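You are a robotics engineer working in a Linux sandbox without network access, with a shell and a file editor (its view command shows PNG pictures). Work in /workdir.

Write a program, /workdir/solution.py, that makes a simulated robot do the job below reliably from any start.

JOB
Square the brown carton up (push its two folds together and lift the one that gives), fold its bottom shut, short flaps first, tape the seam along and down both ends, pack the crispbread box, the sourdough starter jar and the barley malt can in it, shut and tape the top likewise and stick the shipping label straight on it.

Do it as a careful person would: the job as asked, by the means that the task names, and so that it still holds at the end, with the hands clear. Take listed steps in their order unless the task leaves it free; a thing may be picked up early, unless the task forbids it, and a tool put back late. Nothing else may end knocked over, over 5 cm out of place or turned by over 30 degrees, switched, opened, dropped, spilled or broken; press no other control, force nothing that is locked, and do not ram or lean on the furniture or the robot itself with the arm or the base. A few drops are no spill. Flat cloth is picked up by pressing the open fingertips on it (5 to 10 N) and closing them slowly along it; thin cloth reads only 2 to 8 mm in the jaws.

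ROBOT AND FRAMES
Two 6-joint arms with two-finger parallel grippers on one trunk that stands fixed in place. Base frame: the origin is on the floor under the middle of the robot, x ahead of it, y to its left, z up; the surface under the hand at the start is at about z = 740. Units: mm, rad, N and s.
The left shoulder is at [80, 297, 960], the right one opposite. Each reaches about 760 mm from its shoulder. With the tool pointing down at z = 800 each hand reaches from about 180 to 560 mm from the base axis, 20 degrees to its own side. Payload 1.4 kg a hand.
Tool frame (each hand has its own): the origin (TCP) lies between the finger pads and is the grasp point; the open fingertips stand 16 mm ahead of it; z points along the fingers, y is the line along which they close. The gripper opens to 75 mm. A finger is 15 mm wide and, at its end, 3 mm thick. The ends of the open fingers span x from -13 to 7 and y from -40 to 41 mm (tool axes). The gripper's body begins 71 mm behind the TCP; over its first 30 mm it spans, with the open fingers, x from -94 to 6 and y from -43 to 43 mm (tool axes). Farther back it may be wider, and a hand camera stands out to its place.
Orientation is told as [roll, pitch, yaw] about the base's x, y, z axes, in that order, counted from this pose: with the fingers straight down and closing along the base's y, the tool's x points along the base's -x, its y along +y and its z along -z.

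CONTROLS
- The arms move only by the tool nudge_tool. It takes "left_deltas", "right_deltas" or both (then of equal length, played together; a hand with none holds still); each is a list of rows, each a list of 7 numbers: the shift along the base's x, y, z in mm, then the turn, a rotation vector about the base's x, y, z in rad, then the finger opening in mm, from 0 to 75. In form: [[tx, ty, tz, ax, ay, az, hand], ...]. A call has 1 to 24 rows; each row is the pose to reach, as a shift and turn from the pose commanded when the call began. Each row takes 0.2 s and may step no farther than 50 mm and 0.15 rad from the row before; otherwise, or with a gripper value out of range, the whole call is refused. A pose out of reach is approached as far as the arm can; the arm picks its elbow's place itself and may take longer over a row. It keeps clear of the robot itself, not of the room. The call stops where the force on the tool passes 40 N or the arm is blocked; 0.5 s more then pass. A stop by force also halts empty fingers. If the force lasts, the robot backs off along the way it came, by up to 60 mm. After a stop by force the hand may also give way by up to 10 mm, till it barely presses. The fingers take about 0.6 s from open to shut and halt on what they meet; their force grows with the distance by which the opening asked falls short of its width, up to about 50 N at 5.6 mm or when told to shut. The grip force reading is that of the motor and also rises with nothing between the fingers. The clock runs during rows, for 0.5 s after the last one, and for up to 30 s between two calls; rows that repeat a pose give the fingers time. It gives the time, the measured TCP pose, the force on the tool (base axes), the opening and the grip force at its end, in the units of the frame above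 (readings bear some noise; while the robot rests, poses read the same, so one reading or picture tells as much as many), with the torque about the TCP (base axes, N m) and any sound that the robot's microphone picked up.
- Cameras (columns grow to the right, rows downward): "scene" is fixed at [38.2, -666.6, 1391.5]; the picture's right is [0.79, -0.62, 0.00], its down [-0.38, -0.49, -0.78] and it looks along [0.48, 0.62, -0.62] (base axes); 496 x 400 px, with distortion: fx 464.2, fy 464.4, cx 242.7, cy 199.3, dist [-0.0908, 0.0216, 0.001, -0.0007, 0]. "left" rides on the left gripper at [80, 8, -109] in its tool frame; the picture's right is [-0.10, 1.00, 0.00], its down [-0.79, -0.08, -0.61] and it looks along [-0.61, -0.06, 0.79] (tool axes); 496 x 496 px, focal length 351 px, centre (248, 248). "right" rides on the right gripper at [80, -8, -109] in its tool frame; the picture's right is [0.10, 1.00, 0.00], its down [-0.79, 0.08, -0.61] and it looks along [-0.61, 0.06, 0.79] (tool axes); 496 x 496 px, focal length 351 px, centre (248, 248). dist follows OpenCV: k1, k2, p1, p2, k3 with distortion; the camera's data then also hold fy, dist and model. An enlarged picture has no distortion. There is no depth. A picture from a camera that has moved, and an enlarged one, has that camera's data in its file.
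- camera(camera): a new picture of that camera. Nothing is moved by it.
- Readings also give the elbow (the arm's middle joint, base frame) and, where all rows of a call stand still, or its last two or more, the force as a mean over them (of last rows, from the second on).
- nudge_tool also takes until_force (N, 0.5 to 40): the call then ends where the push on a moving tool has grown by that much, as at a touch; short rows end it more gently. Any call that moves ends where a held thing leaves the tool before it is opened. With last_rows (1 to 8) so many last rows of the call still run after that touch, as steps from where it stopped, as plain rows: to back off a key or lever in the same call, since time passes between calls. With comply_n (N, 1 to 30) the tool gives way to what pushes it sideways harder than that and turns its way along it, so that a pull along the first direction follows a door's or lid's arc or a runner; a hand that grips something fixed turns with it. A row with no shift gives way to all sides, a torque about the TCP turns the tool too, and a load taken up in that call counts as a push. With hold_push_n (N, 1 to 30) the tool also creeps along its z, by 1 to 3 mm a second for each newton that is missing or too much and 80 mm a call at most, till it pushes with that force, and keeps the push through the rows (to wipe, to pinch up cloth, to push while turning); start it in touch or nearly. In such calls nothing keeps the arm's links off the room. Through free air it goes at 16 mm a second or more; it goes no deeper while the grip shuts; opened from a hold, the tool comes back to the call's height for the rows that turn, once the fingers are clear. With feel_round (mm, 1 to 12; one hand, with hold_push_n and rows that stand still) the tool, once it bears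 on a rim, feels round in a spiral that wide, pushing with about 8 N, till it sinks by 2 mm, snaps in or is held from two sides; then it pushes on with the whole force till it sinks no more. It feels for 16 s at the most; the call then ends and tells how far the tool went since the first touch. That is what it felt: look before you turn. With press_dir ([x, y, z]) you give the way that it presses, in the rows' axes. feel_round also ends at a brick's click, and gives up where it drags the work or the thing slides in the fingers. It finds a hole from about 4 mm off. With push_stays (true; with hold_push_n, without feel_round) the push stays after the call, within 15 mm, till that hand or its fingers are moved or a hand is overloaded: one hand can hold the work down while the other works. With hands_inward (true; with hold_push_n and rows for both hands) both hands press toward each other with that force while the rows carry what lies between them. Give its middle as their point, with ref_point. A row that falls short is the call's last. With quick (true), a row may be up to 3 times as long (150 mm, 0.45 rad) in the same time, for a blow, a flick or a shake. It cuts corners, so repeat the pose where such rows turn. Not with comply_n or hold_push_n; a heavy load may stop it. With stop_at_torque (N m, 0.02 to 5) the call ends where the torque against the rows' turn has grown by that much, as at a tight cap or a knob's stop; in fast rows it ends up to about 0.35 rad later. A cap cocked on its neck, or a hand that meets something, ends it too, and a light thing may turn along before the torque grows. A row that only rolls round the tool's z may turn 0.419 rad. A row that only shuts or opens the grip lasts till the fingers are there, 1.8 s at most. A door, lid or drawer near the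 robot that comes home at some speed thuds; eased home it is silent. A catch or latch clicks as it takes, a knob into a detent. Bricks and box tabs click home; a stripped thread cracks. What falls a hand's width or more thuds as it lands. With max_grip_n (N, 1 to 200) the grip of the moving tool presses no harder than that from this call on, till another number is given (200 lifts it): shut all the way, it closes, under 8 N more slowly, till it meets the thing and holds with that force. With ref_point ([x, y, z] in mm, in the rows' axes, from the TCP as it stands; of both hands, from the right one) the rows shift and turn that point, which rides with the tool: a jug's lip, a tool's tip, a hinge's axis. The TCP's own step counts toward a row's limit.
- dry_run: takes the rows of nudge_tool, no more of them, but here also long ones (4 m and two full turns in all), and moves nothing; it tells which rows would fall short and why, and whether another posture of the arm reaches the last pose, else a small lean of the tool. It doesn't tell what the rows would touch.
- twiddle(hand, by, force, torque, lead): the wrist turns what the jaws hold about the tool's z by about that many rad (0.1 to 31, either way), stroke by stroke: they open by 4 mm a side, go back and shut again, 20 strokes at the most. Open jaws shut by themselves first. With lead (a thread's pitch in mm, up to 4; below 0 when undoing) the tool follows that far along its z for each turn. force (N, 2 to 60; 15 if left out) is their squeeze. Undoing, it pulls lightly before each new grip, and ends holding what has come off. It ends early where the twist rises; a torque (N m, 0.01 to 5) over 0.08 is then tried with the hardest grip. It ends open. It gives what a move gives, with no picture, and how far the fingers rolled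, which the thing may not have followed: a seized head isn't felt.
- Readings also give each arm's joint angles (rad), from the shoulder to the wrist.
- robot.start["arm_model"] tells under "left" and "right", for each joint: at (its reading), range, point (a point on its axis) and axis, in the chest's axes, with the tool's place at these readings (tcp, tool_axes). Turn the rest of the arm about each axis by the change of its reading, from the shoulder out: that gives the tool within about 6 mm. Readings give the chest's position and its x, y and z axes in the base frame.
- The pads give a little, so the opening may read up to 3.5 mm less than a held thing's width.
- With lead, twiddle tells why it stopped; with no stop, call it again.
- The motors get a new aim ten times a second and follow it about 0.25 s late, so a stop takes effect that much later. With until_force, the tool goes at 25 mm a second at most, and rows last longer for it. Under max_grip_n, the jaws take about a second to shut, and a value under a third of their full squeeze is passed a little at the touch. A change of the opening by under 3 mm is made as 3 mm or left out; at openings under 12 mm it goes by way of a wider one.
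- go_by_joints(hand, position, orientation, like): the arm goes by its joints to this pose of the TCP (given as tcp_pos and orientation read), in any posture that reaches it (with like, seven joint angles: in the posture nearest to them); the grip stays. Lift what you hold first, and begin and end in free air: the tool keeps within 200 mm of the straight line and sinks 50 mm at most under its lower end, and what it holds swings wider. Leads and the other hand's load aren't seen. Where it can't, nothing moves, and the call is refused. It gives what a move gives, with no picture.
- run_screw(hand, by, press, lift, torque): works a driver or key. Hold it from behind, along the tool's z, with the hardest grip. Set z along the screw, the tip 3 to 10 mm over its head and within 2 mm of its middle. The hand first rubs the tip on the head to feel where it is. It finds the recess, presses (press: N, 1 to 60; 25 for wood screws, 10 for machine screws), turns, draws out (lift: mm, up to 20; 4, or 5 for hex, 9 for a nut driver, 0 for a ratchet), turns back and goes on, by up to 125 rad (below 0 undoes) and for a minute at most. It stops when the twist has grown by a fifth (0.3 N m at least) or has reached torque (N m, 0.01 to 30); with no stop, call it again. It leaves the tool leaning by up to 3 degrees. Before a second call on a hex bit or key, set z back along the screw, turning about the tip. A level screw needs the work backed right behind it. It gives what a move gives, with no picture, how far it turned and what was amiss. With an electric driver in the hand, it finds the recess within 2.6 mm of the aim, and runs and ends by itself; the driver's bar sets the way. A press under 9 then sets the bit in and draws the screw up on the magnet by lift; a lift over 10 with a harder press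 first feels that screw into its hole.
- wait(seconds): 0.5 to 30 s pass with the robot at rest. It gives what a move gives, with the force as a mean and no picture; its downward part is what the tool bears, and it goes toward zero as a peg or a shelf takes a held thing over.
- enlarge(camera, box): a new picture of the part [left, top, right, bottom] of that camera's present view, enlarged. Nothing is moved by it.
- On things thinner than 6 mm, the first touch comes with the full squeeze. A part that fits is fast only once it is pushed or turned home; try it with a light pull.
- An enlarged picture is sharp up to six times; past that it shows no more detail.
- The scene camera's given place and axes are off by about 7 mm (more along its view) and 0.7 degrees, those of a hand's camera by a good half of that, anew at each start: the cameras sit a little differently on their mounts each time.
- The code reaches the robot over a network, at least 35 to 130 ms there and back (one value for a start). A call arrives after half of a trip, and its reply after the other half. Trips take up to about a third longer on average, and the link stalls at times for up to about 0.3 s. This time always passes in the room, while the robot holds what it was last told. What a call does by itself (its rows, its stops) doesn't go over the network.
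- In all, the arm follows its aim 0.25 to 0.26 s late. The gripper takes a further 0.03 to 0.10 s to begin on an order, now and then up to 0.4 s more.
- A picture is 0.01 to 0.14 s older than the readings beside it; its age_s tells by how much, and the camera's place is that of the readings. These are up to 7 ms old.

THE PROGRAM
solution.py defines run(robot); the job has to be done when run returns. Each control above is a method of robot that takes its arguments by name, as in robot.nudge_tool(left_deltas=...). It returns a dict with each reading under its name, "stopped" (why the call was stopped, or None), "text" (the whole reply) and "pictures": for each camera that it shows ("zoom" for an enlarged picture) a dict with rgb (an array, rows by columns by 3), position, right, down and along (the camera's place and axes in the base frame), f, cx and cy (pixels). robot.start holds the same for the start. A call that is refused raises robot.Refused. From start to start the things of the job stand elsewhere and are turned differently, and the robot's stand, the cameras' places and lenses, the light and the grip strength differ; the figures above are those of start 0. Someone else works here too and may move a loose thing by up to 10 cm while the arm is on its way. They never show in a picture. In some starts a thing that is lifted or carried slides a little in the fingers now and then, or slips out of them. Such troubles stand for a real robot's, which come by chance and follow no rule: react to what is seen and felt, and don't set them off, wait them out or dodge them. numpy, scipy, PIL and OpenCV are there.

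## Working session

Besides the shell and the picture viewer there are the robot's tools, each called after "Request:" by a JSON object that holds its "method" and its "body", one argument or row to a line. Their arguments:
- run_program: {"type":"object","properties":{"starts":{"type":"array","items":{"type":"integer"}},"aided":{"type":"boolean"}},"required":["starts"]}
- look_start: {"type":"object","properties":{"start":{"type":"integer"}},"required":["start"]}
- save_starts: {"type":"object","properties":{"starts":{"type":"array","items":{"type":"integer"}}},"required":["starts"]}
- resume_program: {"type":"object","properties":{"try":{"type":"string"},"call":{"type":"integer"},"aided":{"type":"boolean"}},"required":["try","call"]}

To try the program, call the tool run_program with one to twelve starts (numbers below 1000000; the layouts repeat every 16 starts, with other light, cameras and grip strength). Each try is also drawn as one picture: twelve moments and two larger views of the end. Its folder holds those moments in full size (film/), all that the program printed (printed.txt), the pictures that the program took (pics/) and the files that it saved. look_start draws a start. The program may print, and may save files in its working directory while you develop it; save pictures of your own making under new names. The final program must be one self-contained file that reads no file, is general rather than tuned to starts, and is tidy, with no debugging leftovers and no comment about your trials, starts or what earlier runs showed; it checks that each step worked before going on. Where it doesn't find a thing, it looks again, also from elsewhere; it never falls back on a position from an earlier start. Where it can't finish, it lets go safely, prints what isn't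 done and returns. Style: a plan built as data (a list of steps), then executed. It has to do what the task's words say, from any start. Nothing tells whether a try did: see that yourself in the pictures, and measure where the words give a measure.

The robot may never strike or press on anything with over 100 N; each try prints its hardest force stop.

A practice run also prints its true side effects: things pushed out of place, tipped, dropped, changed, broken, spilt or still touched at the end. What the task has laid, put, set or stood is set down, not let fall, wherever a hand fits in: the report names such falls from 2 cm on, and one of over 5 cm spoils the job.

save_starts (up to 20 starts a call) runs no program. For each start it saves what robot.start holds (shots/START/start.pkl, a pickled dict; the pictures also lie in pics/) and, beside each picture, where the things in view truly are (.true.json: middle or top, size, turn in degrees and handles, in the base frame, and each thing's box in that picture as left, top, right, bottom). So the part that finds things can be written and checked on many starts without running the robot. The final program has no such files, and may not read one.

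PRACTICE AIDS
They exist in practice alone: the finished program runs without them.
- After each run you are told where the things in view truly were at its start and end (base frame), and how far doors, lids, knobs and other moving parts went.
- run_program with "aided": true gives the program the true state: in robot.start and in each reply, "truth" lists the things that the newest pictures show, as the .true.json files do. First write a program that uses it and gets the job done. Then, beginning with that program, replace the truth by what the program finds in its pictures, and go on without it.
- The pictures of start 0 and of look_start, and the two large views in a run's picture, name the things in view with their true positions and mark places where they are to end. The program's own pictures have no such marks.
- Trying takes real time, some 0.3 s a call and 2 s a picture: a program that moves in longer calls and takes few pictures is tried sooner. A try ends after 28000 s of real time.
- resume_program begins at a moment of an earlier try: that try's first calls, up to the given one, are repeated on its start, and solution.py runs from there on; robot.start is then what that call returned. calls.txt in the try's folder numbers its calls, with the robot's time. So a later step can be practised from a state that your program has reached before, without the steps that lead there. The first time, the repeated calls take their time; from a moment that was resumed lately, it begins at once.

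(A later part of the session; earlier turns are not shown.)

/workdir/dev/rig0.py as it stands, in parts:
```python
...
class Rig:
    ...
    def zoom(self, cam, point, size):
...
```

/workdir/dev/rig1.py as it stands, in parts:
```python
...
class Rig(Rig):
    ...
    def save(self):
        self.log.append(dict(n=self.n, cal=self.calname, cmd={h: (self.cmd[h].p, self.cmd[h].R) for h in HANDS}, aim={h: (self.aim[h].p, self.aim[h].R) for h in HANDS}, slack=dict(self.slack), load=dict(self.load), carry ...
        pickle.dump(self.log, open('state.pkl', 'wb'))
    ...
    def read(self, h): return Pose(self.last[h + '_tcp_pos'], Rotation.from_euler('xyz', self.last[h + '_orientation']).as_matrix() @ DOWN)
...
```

```bash
cd /workdir; cp solution.py solution_122.py; rm -rf src_122; cp -r src src_122
python3 - <<'E'
from PIL import Image
import glob
ims=[]
for d in sorted(glob.glob('/workdir/runs/122_start*')):
    fs = sorted(glob.glob(d+'/pics/*zoom.png'), key=lambda p:int(p.split('/')[-1].split('_')[0]))
    print(d, open(d+'/printed.txt').read().strip(), Image.open(d+'/film.png').size)
    ims.append(Image.open(fs[-1]).convert('RGB').resize((400,400)))
W=Image.new('RGB',(1600,1200))
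for i,im in enumerate(ims): W.paste(im,((i%4)*400,(i//4)*400))
import os
if os.path.exists('/workdir/tmp/a.png'): os.remove('/workdir/tmp/a.png')
W.save('/workdir/tmp/a.png')
E
```

```text
/workdir/runs/122_start128 The carton is packed, taped and labelled. (1280, 1000)
/workdir/runs/122_start131 The carton is packed, taped and labelled. (1280, 1000)
/workdir/runs/122_start132 The carton is packed, taped and labelled. (1280, 1000)
/workdir/runs/122_start133 The carton is packed, taped and labelled. (1280, 1000)
/workdir/runs/122_start134 The carton is packed, taped and labelled. (1280, 1000)
/workdir/runs/122_start136 The carton is packed, taped and labelled. (1280, 1000)
/workdir/runs/122_start139 The carton is packed, taped and labelled. (1280, 1000)
/workdir/runs/122_start140 The carton is packed, taped and labelled. (1280, 1000)
/workdir/runs/122_start141 The carton is packed, taped and labelled. (1280, 1000)
/workdir/runs/122_start143 The carton is packed, taped and labelled. (1280, 1000)
```

View /workdir/tmp/a.png

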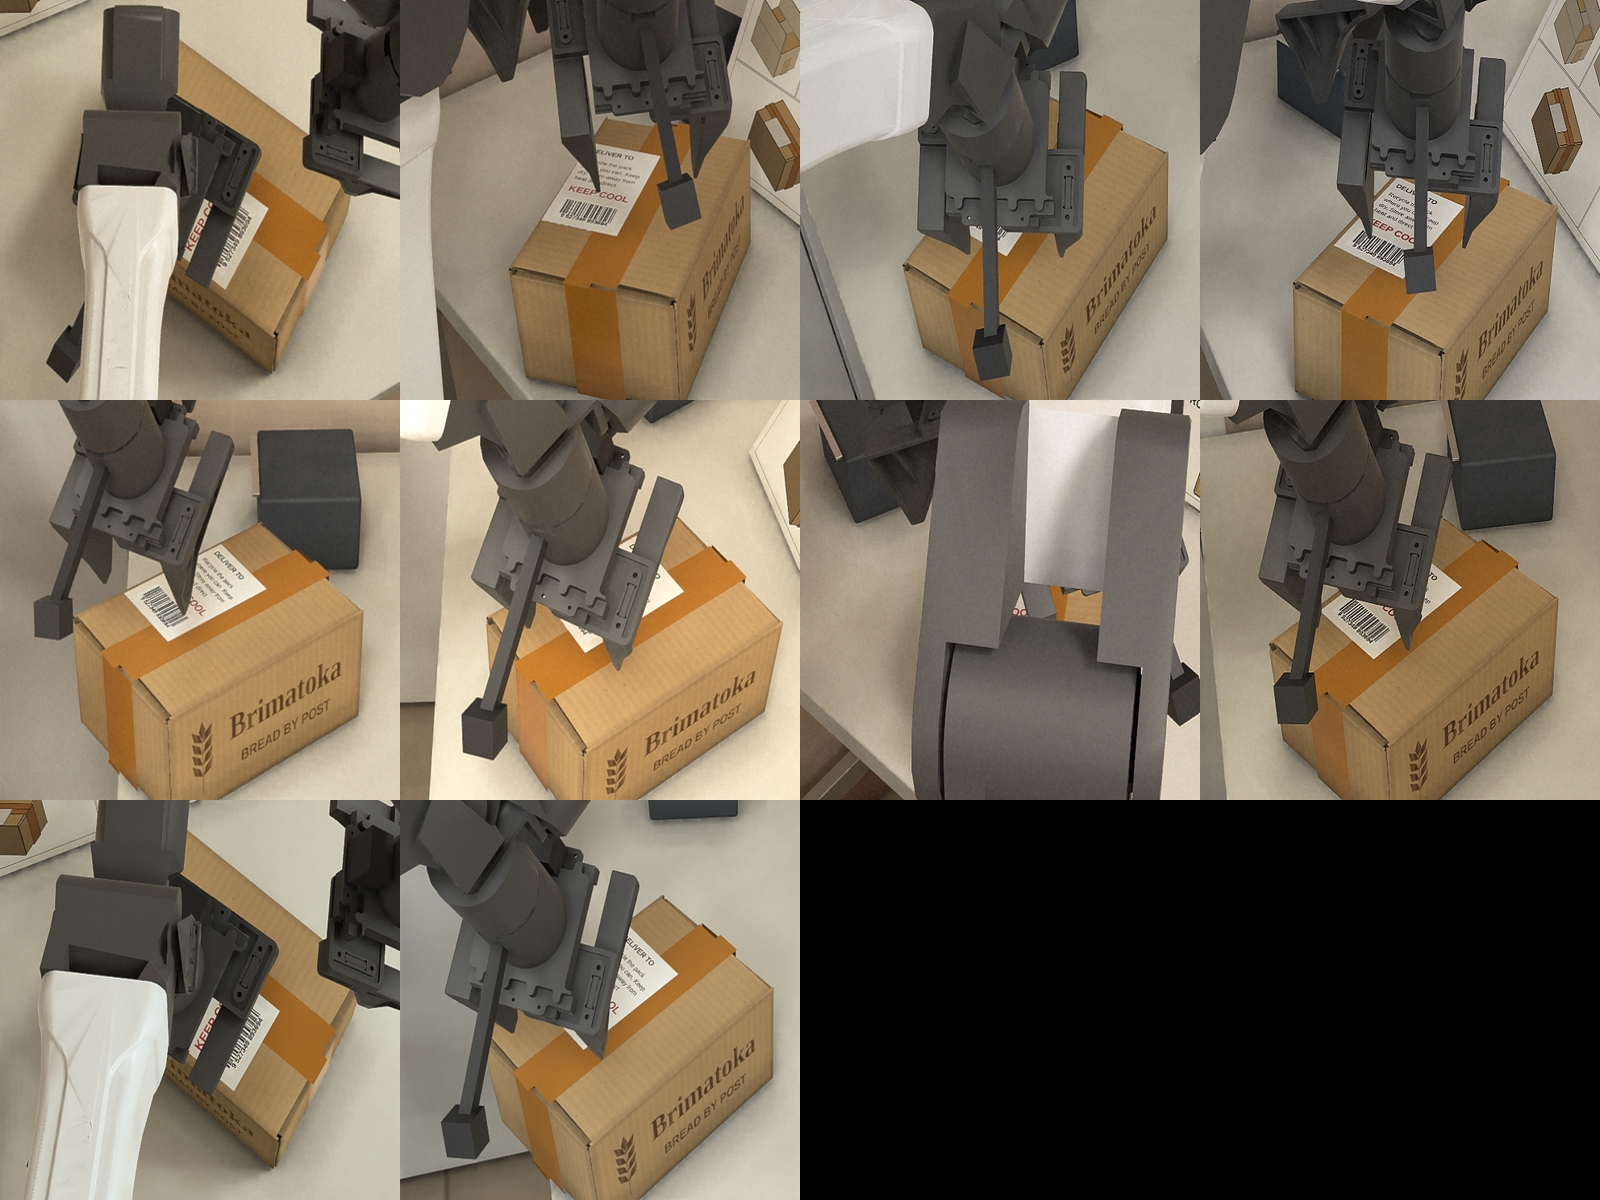

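View /workdir/runs/122_start143/film.png

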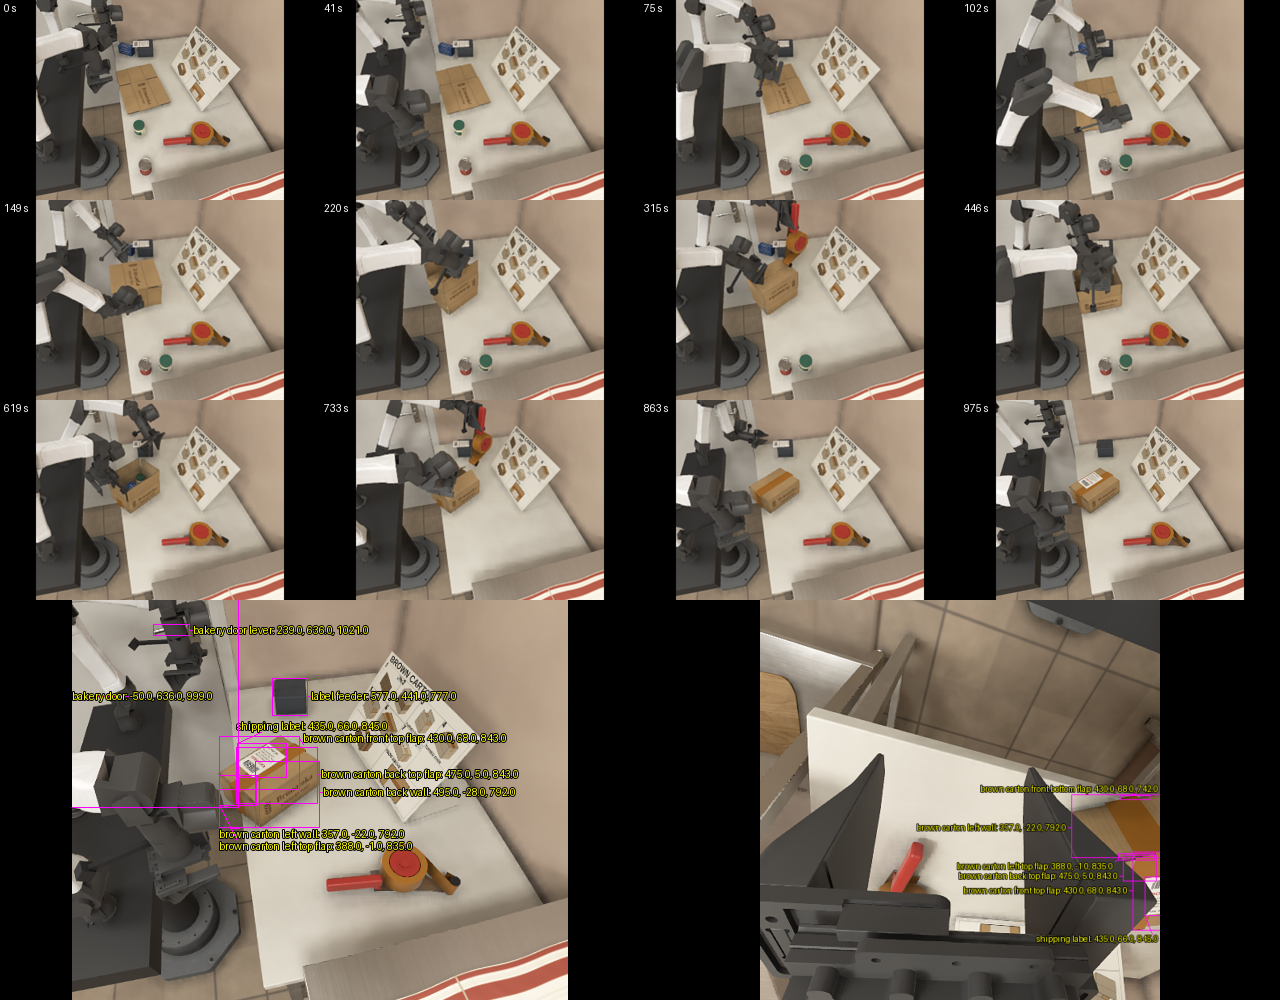

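```bash
cd /workdir; rm -f tmp/a.png; python3 - <<'E'
from PIL import Image
import glob
ims=[]
for d in sorted(glob.glob('/workdir/runs/122_start*')):
    f = sorted(glob.glob(d+'/film/*.png'))[-1]
    ims.append(Image.open(f).convert('RGB'))
w,h=ims[0].size; print(w,h)
W=Image.new('RGB',(w*4,h*3))
for i,im in enumerate(ims): W.paste(im,((i%4)*w,(i//4)*h))
W.save('/workdir/tmp/a.png')
E
```

```text
640 400
```

View /workdir/tmp/a.png

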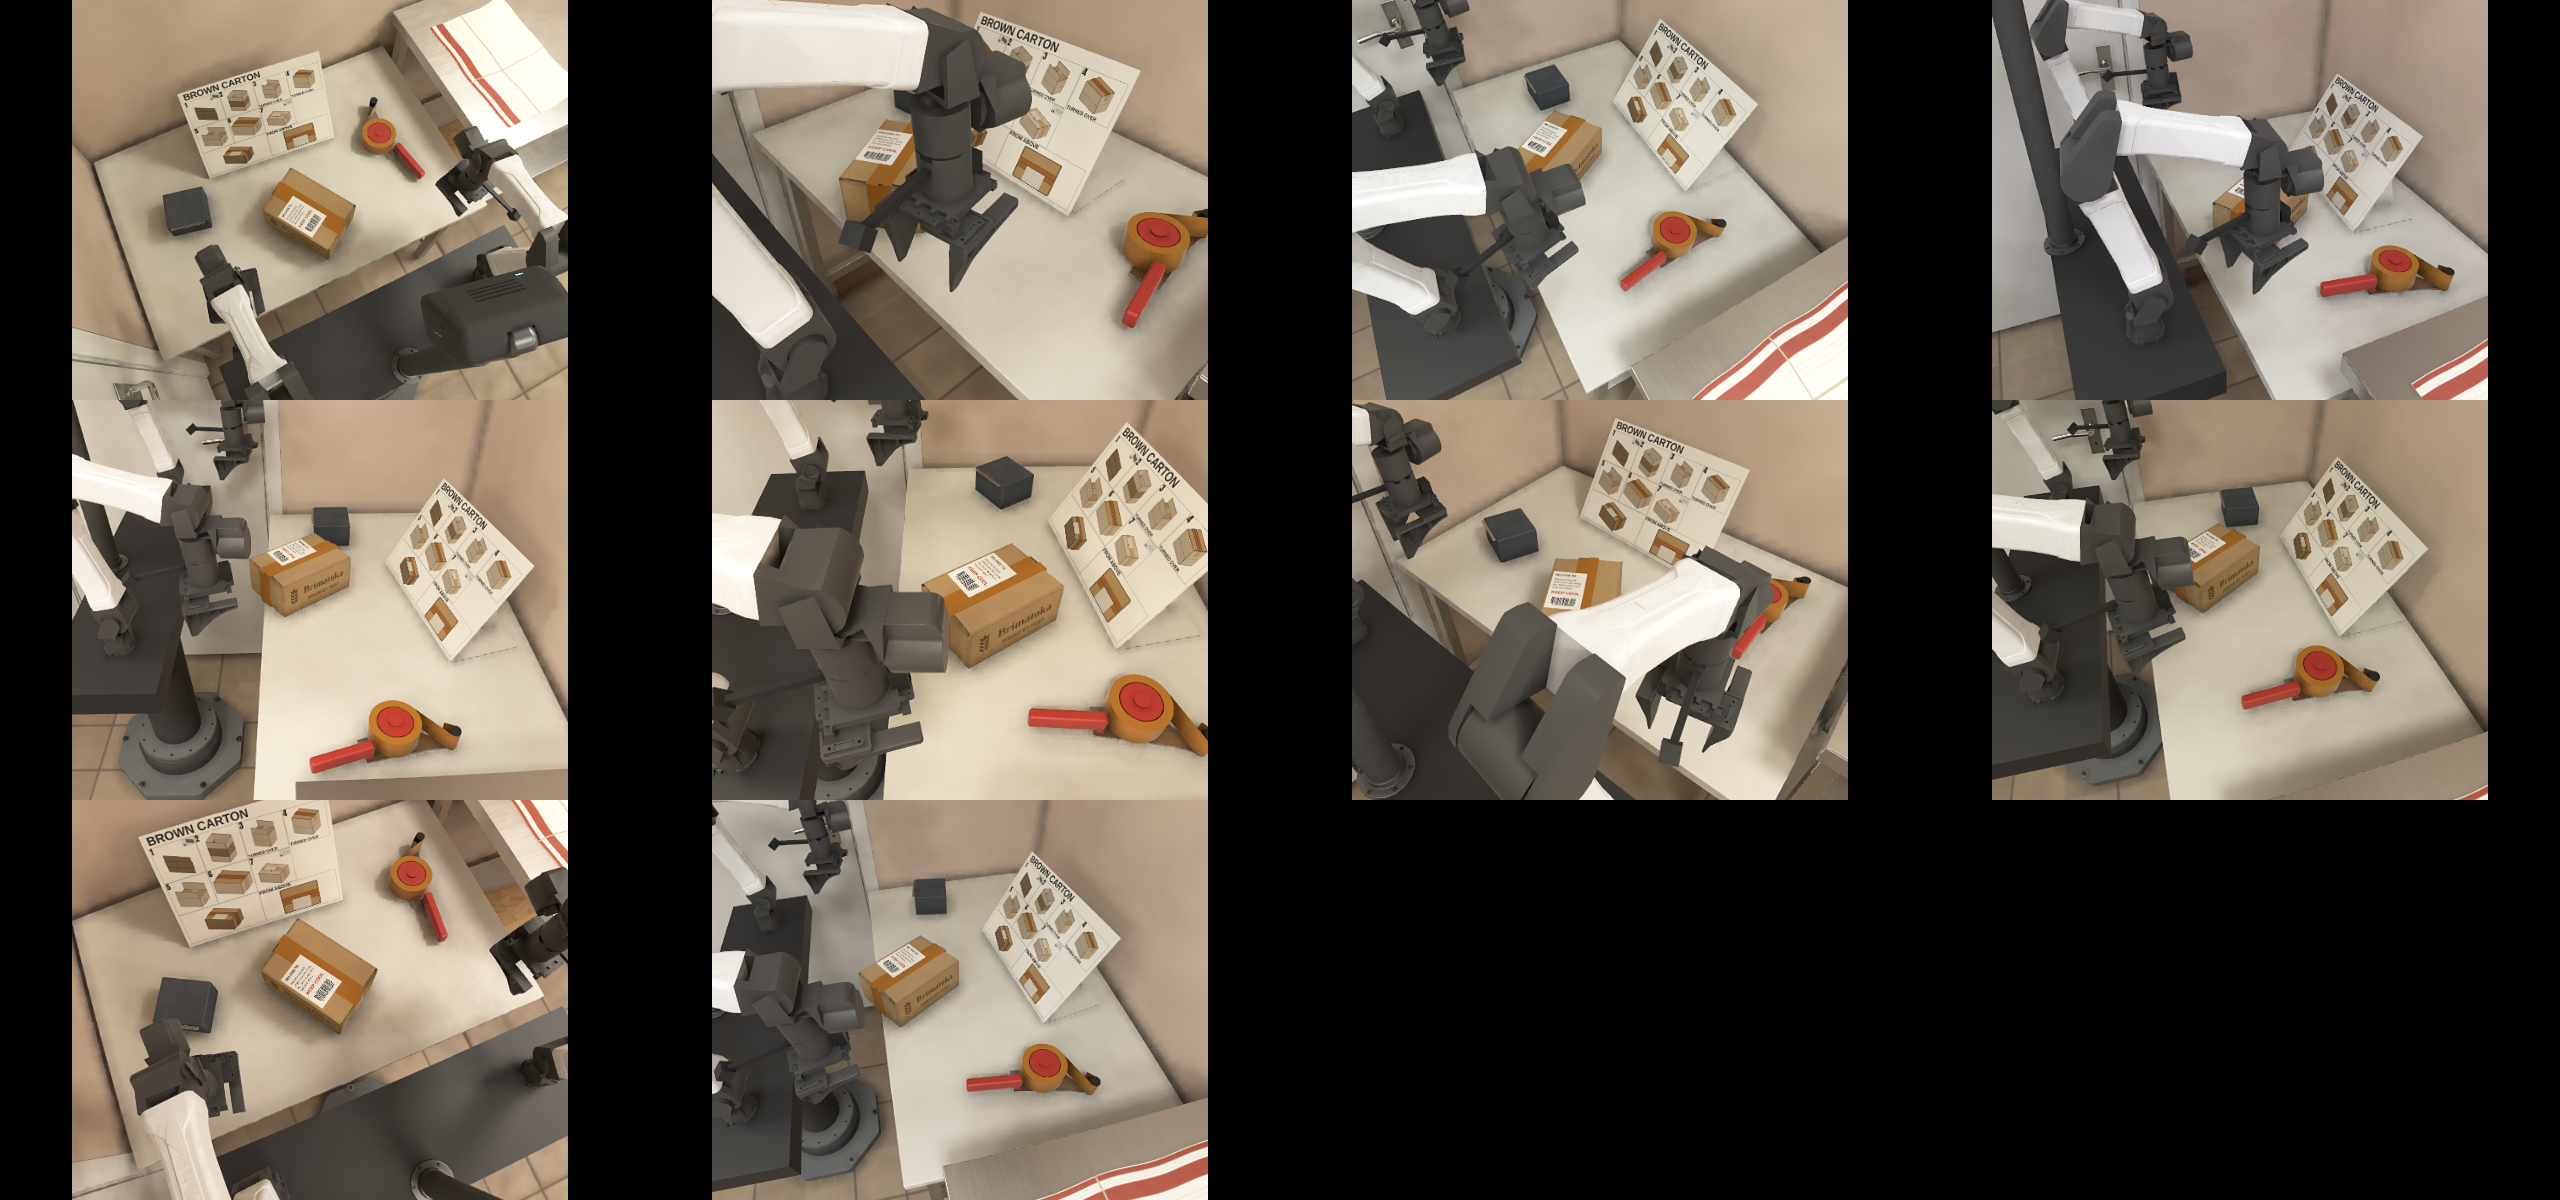

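```bash
cd /workdir; cat src/75_flaps.py; sed -n 1,60p src/10_geometry.py
```

```text
# ---------------------------------------------------------------- folding the flaps

# How far a flap is folded in, how far from its hinge it is pushed, and how hard.
LONG_FOLD = ((3, 66, 3), (15, 65, 5.5), (30, 63, 6), (45, 60, 6.5), (60, 56, 7.5), (75, 52, 9), (91, 50, 13))
SHORT_FOLD = ((10, 58, 3), (30, 57, 4), (50, 56, 4.5), (70, 55, 5), (90, 55, 5.5), (107, 55, 5.5))
PINCHED = 10.0


def on_flap(hinge, R, fold, radius, force=0.0, out=0.0, gap=0, local=TIP, pace=8, rest=0):
    """The Way that has a fingertip on the outside of a flap, or `out` from it."""
    outward = vec(-cos(fold), 0, sin(fold))
    point = hinge(radius * vec(sin(fold), 0, cos(fold)) + (CARD / 2 + 3 + out) * outward)
    return Way(placed(point, R, local), gap, -force * hinge.R @ outward, local, pace, rest)


def pinching(carton, wall, yaw):
    """Ways in which one finger folds a short flap in, the jaws press it back against its wall, and they leave it."""
    hinge = carton.hinge(carton.upper_end, wall)
    yaw += wrap(bearing(hinge.R[:, 1]) - yaw, 180)
    hinge, R = hinge.shifted(-25 * heading(yaw)), down(yaw, 10)
    inner = np.sign(R[:, 1] @ hinge.R[:, 0]) * Y

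    def way(fold, radius=55, force=0.0, gap=62, lean=10, **more):
        return on_flap(hinge, down(yaw, lean), fold, radius, force, gap=gap, local=TIP + (gap / 2 + 1.5) * inner, **more)

    folding = [way(0, 100, out=20, lean=20), way(0, 60, out=12, pace=15)] + [way(*station) for station in SHORT_FOLD]
    pressing = [way(124, force=5, gap=58), way(140, force=3.5, gap=48), way(155, force=2, gap=38), way(167, gap=26),
                Way(placed(hinge((3.5, 0, -52)), R), 16, pace=8)]
    leaving = [way(167, gap=26, rest=2), way(155, gap=38), way(140, gap=50), way(124), way(100), way(90, out=90, lean=20, pace=25)]
    return folding, pressing, leaving


def together(**ways):
    """Stages out of a list of Ways for each hand."""
    return [dict(zip(ways, stage)) for stage in zip(*ways.values())]


def crease(bench, pinches):
    """Hands that have folded short flaps in press them right back, so that they stay down."""
    arms = bench.arms
    arms.run(*together(**{hand: pressing for hand, (_, pressing, _) in pinches.items()}))
    arms.grip(pinches, 0, PINCHED)
    gaps = [arms.opening(hand) for hand in pinches]
    arms.run(*together(**{hand: leaving for hand, (_, _, leaving) in pinches.items()}))
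    if max(abs(gap - PINCHED) for gap in gaps) > 4:
        raise Trouble('the fingers have not pinched the short flap against its wall')


def fold_short_flaps(bench):
    def pinches(carton):
        return {hand: pinching(carton, carton.facing(s * Y), 0) for hand, s in SIDE.items()}

    bring_round(bench, 90)
    bench.arms.run(*approach(bench, lambda carton: together(**{hand: ways[0] for hand, ways in pinches(carton).items()}))[1:])
    crease(bench, pinches(bench.carton))
    bench.inspect(bench.carton.with_flaps(SHORT_WALLS, CREASED).doubting(fold=5))


def long_wall(carton, hand):
    """The long wall on the hand's own side."""
    return carton.facing(SIDE[hand] * heading(SEAM + 90))


def on_long_flap(carton, hand, fold, radius, force=0.0, side=None, lean=None, **more):
    """The Way that has a closed fingertip on the long flap of the hand's own side."""
    hinge = carton.hinge(carton.upper_end, long_wall(carton, hand))
    side = np.interp(fold, (45, 90), (8, 25)) if side is None else side
    R = down(SEAM, lean or {'left': 27, 'right': 42}[hand], -SIDE[hand] * side)
    return on_flap(hinge.shifted(-25 * heading(SEAM)), R, fold, radius, force, **more)


def long_folding(carton, hand):
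    """Ways that fold that flap down from where it stands."""
    start = carton.upper_flaps[long_wall(carton, hand)]
    start *= start > 12
    return [on_long_flap(carton, hand, start, 75, out=25), on_long_flap(carton, hand, start, 66, out=8, pace=12),
            *[on_long_flap(carton, hand, fold, radius, force * min(1.0, (fold - start) / (start + 1)))
              for fold, radius, force in LONG_FOLD if fold > start]]


def feels_down(bench, hand, fold):
    """Whether the fingertip is where it would be on its long flap, folded that far at least."""
    carton = bench.carton
    inward, _, up = carton.hinge(carton.upper_end, long_wall(carton, hand)).inv()(bench.arms.tip(hand))
    return 30 < math.hypot(inward, up) < FLAP and fold < math.degrees(math.atan2(inward, up + 5)) + 10 < 108


def check_down(bench, hand, fold=78):
    if not feels_down(bench, hand, fold):
        raise Trouble(f'the {hand} long flap does not go down')


def bracing(pin, pushes):
    """Ways in which a fingertip that pins the carton down also takes up most of the other hand's pushes."""
    return [Way(pin.pose, pin.gap, pin.force - 0.8 * level(push.force, 0), pin.at) for push in pushes]


def fold_second_long_flap(bench, hand):
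    """The other fingertip keeps its flap and the carton down while this hand folds; then both leave."""
    arms, carton, other = bench.arms, bench.carton, OTHER[hand]
    pushes, pin = long_folding(carton, hand), on_long_flap(carton, other, 91, 48, 21, lean=30)
    arms.run(*together(**{hand: pushes, other: bracing(pin, pushes)})[1:])
    check_down(bench, hand)
    arms.run(*[{each: on_long_flap(carton, each, fold, radius, force, 25, 30, out=out) for each in HANDS}
               for fold, radius, force, out in ((88, 50, 6, 0), (70, 50, 3, 0), (55, 52, 0, 0), (45, 55, 0, 10), (35, 65, 0, 40))])
    loose = [(carton.upper_end, wall) for wall in LONG_WALLS]
    if bench.inspect(carton.with_flaps(LONG_WALLS, SPRUNG).doubting(3, loose)).upper_flaps[LONG_WALLS].min() < 35:
        raise Trouble('the long flaps do not stay folded')


def fold_long_flaps(bench):
    """One after the other; for the first, the other fingertip backs the carton low on its own flap."""
    bring_round(bench)
    standing = [hand for hand in HANDS if bench.carton.upper_flaps[long_wall(bench.carton, hand)] < 35]
    if not standing:
        return
    first, second = OTHER[standing[0]], standing[0]

    def stages(carton):
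        pushes = long_folding(carton, first)
        stops = [on_long_flap(carton, second, 0, 75, 0, 33, out=25), on_long_flap(carton, second, 0, 30, 0, 33, out=8, pace=12)]
        stops += [on_long_flap(carton, second, 2, 30, norm(push.force[:2]), 33) for push in pushes[2:]]
        return together(**{first: pushes, second: stops})

    bench.arms.run(*approach(bench, stages)[1:], {second: on_long_flap(bench.carton, second, 0, 35, 0, 33, out=12)})
    check_down(bench, first)
    fold_second_long_flap(bench, second)


def on_far_flap(carton, fold, radius=55, force=0.0, lean=26, **more):
    """The Way that has a left fingertip on the far short flap, left of where the right long flap lands."""
    hinge = carton.hinge(TOP, carton.facing(heading(SEAM))).shifted(15 * heading(SEAM + 90))
    return on_flap(hinge, down(SEAM - 90, lean, 8), fold, radius, force, gap=70, local=TIP - 36.5 * Y, **more)


def fold_top_flaps(bench):
    """The goods leave room to crease only the near short flap; the left hand keeps the far one down for the long flap."""
    arms = bench.arms

    def near(carton):
        return pinching(carton, carton.facing(-heading(SEAM)), SEAM + 90)

    def folding(carton):
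        far = [on_far_flap(carton, 0, 100, lean=35, out=20), on_far_flap(carton, 0, 60, out=12, pace=15)]
        return together(right=near(carton)[0], left=far + [on_far_flap(carton, *station) for station in SHORT_FOLD])

    if bench.carton.upper_flaps[LONG_WALLS].max() > 20:
        fold_long_flaps(bench)
        return
    bring_round(bench)
    arms.run(*approach(bench, folding)[1:])
    pin = on_far_flap(bench.carton, 100, 55, 24)
    arms.run({'left': pin})
    crease(bench, {'right': near(bench.carton)})
    carton = bench.put(bench.carton.with_flaps(SHORT_WALLS, CREASED))
    ways = long_folding(carton, 'right')
    bench.go({'right': ways[0]})
    arms.run(*together(right=ways, left=bracing(pin, ways))[1:-2])
    for push in [on_long_flap(carton, 'right', 60, 56, force) for force in (10, 13)]:
        if not feels_down(bench, 'right', 57):
            arms.run(*together(right=[push], left=bracing(pin, [push])))
    check_down(bench, 'right', 55)
    arms.run({'left': Way(pin.pose)}, {'left': Way(pin.pose.shifted(60 * heading(SEAM + 20) + 75 * Z), pace=15)})
    arms.run(*together(right=ways[-2:]))
    check_down(bench, 'right')
    bench.go({'left': long_folding(bench.put(carton.with_flaps(long_wall(carton, 'right'), 90)), 'left')[0]})
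    fold_second_long_flap(bench, 'left')
"""Square a carton up, tape its bottom, pack it, tape its top and label it."""
import collections
import contextlib
import functools
import itertools
import math
import re

import cv2
import numpy as np
from scipy.spatial.transform import Rotation

# ---------------------------------------------------------------- geometry (mm; degrees unless said otherwise)

X, Y, Z = np.eye(3)
DOWN = np.diag([-1.0, 1.0, -1.0])
HANDS = ('left', 'right')
SIDE = {'left': 1.0, 'right': -1.0}
OTHER = {'left': 'right', 'right': 'left'}
TABLE = 740.0
CORNERS = np.array(list(itertools.product((-1.0, 1.0), repeat=3)))


def vec(*values):
    return np.array(values, float)


def norm(v):
    return float(np.linalg.norm(v))


def unit(v):
    return np.asarray(v, float) / norm(v)


def sin(angle):
    return math.sin(math.radians(angle))


def cos(angle):
    return math.cos(math.radians(angle))


def wrap(angle, period=360.0):
    return (angle + period / 2) % period - period / 2


def heading(angle):
    return vec(cos(angle), sin(angle), 0.0)


def bearing(v):
    return math.degrees(math.atan2(v[1], v[0]))


def level(p, z):
    return vec(p[0], p[1], z)


def skew(v):
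```

```bash
cd /workdir; cat dev/pics | head -30; grep -n "== step" runs/121_start121/log.txt | cut -c1-90; ls runs/122_start128/pics | sort -n | tr '\n' ' ' | cut -c1-2500
```

```text
#!/usr/bin/env python3
"""pics RUN n n n ... [c=3] [s=400]: montage of a run's pictures"""
import cv2, glob, sys, os, numpy as np
o=dict(c=3,s=400); ims=[]; run=None
for a in sys.argv[1:]:
    if '=' in a: o[a[0]]=int(a[2:])
for a in sys.argv[1:]:
    if '=' in a: continue
    if '_' in a: run=a; continue
    calls=[int(l.split()[0]) for l in open(f'/workdir/runs/{run}/calls.txt') if l.split()[-1] in ('camera','enlarge')]
    fs=[p for p in sorted(glob.glob(f'/workdir/runs/{run}/pics/*.png'),key=lambda p:int(os.path.basename(p).split('_')[0])) if not os.path.basename(p).startswith('000')]
    m=dict(zip(calls[::-1],fs[::-1])); f=[m[int(a)]] if int(a) in m else []
    if len(calls)!=len(fs): print('counts',len(calls),len(fs))
    if not f: print('none',a); continue
    S=o['s']; im=cv2.imread(f[0]); s=S/max(im.shape[:2]); im=cv2.resize(im,None,fx=s,fy=s,interpolation=cv2.INTER_AREA); c=np.zeros((S,S,3),np.uint8); c[:im.shape[0],:im.shape[1]]=im[:S,:S]; ims.append(c)
c=min(o['c'],len(ims)); ims+=[0*ims[0]]*(-len(ims)%c)
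if os.path.exists('/workdir/tmp/a.png'): os.remove('/workdir/tmp/a.png')
cv2.imwrite('/workdir/tmp/a.png',np.vstack([np.hstack(ims[i:i+c]) for i in range(0,len(ims),c)]))
1:== step 0 after call 0 clock 0.0 real 0 find the things
10:== step 1 after call 29 clock 33.0 real 117 clear a place for the carton
44:== step 2 after call 74 clock 117.2 real 210 lay the carton ready
57:== step 3 after call 92 clock 140.6 real 245 square the carton up
72:== step 4 after call 114 clock 188.3 real 322 stand the carton bottom up
87:== step 5 after call 127 clock 216.6 real 373 fold the short bottom flaps
98:== step 6 after call 140 clock 238.2 real 413 fold the long bottom flaps
112:== step 7 after call 173 clock 293.3 real 487 fetch the tape gun for the bottom
130:== step 8 after call 200 clock 335.8 real 553 tape the bottom
157:== step 9 after call 244 clock 411.8 real 699 put the tape gun back after the bottom
174:== step 10 after call 270 clock 455.8 real 790 check the tape on the bottom
182:== step 11 after call 274 clock 459.9 real 797 stand the carton upright
189:== step 12 after call 289 clock 491.9 real 857 pack the jar
213:== step 13 after call 325 clock 564.1 real 968 push the jar into the corner
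220:== step 14 after call 336 clock 590.0 real 1012 pack the can
236:== step 15 after call 354 clock 629.4 real 1078 pack the crispbread
252:== step 16 after call 371 clock 663.3 real 1131 fold the top flaps
278:== step 17 after call 427 clock 744.0 real 1251 fetch the tape gun for the top
298:== step 18 after call 456 clock 788.8 real 1321 tape the top
325:== step 19 after call 501 clock 869.0 real 1501 put the tape gun back after the top
342:== step 20 after call 527 clock 913.5 real 1580 check the tape on the top
350:== step 21 after call 531 clock 918.2 real 1588 lay the label on the carton
369:== step 22 after call 561 clock 967.4 real 1673 press the label down
378:== step 23 after call 590 clock 1039.3 real 1778 clear the hands
379:== step 24 after call 591 clock 1043.2 real 1781 END
000_left.json 000_left.png 000_right.json 000_right.png 000_scene.json 000_scene.png 002_left.json 002_left.png 003_right.json 003_right.png 006_left.json 006_left.png 007_right.json 007_right.png 008_zoom.json 008_zoom.png 010_left.json 010_left.png 011_right.json 011_right.png 014_left.json 014_left.png 015_right.json 015_right.png 019_left.json 019_left.png 020_right.json 020_right.png 022_left.json 022_left.png 023_right.json 023_right.png 026_left.json 026_left.png 027_right.json 027_right.png 030_zoom.json 030_zoom.png 032_zoom.json 032_zoom.png 033_zoom.json 033_zoom.png 035_zoom.json 035_zoom.png 036_zoom.json 036_zoom.png 039_right.json 039_right.png 040_zoom.json 040_zoom.png 053_right.json 053_right.png 054_zoom.json 054_zoom.png 057_left.json 057_left.png 058_zoom.json 058_zoom.png 072_left.json 072_left.png 073_zoom.json 073_zoom.png 076_left.json 076_left.png 077_right.json 077_right.png 078_zoom.json 078_zoom.png 082_left.json 082_left.png 083_right.json 083_right.png 084_zoom.json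 084_zoom.png 092_left.json 092_left.png 093_right.json 093_right.png 094_zoom.json 094_zoom.png 098_left.json 098_left.png 099_right.json 099_right.png 100_zoom.json 100_zoom.png 119_left.json 119_left.png 120_right.json 120_right.png 121_zoom.json 121_zoom.png 125_left.json 125_left.png 126_right.json 126_right.png 127_zoom.json 127_zoom.png 135_left.json 135_left.png 136_right.json 136_right.png 137_zoom.json 137_zoom.png 141_left.json 141_left.png 142_right.json 142_right.png 143_zoom.json 143_zoom.png 150_left.json 150_left.png 151_right.json 151_right.png 152_zoom.json 152_zoom.png 157_right.json 157_right.png 158_zoom.json 158_zoom.png 163_left.json 163_left.png 164_right.json 164_right.png 165_zoom.json 165_zoom.png 168_right.json 168_right.png 169_left.json 169_left.png 170_zoom.json 170_zoom.png 187_left.json 187_left.png 188_right.json 188_right.png 189_zoom.json 189_zoom.png 193_right.json 193_right.png 194_zoom.json 194_zoom.png 200_right.json 200_right.png 201_zoom.json 201_zoom.png 208_left.json 208_left.png 209_right.json 209_right.png 210_zoom.json 210_zoom.png 221_right.json 221_right.png 222_zoom.json 222_zoom.png 223_right.json 223_right.png 224_zoom.json 224_zoom.png 268_left.json 268_left.png 269_right.json 269_right.png 270_zoom.json 270_zoom.png 286_right.json 286_right.png 287_zoom.json 287_zoom.png 293_right.json 293_right.png 294_zoom.json 294_zoom.png 296_left.json 296_left.png 297_right.json 297_right.png 298_zoom.json 298_zoom.png 302_
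```

```bash
cd /workdir; rm -f tmp/a.png; python3 - <<'E'
from PIL import Image, ImageDraw
import glob
d='/workdir/runs/122_start128/pics/'
fs=[f for f in sorted(glob.glob(d+'*.png'), key=lambda p:int(p.split('/')[-1].split('_')[0])) if 296<=int(f.split('/')[-1].split('_')[0])<=345][:15]
W=Image.new('RGB',(1600,960))
for i,f in enumerate(fs):
    im=Image.open(f).convert('RGB').resize((320,320)); ImageDraw.Draw(im).text((4,4),f.split('/')[-1],fill=(255,0,0)); W.paste(im,((i%5)*320,(i//5)*320))
W.save('/workdir/tmp/a.png')
E
```

```text
(no output)
```

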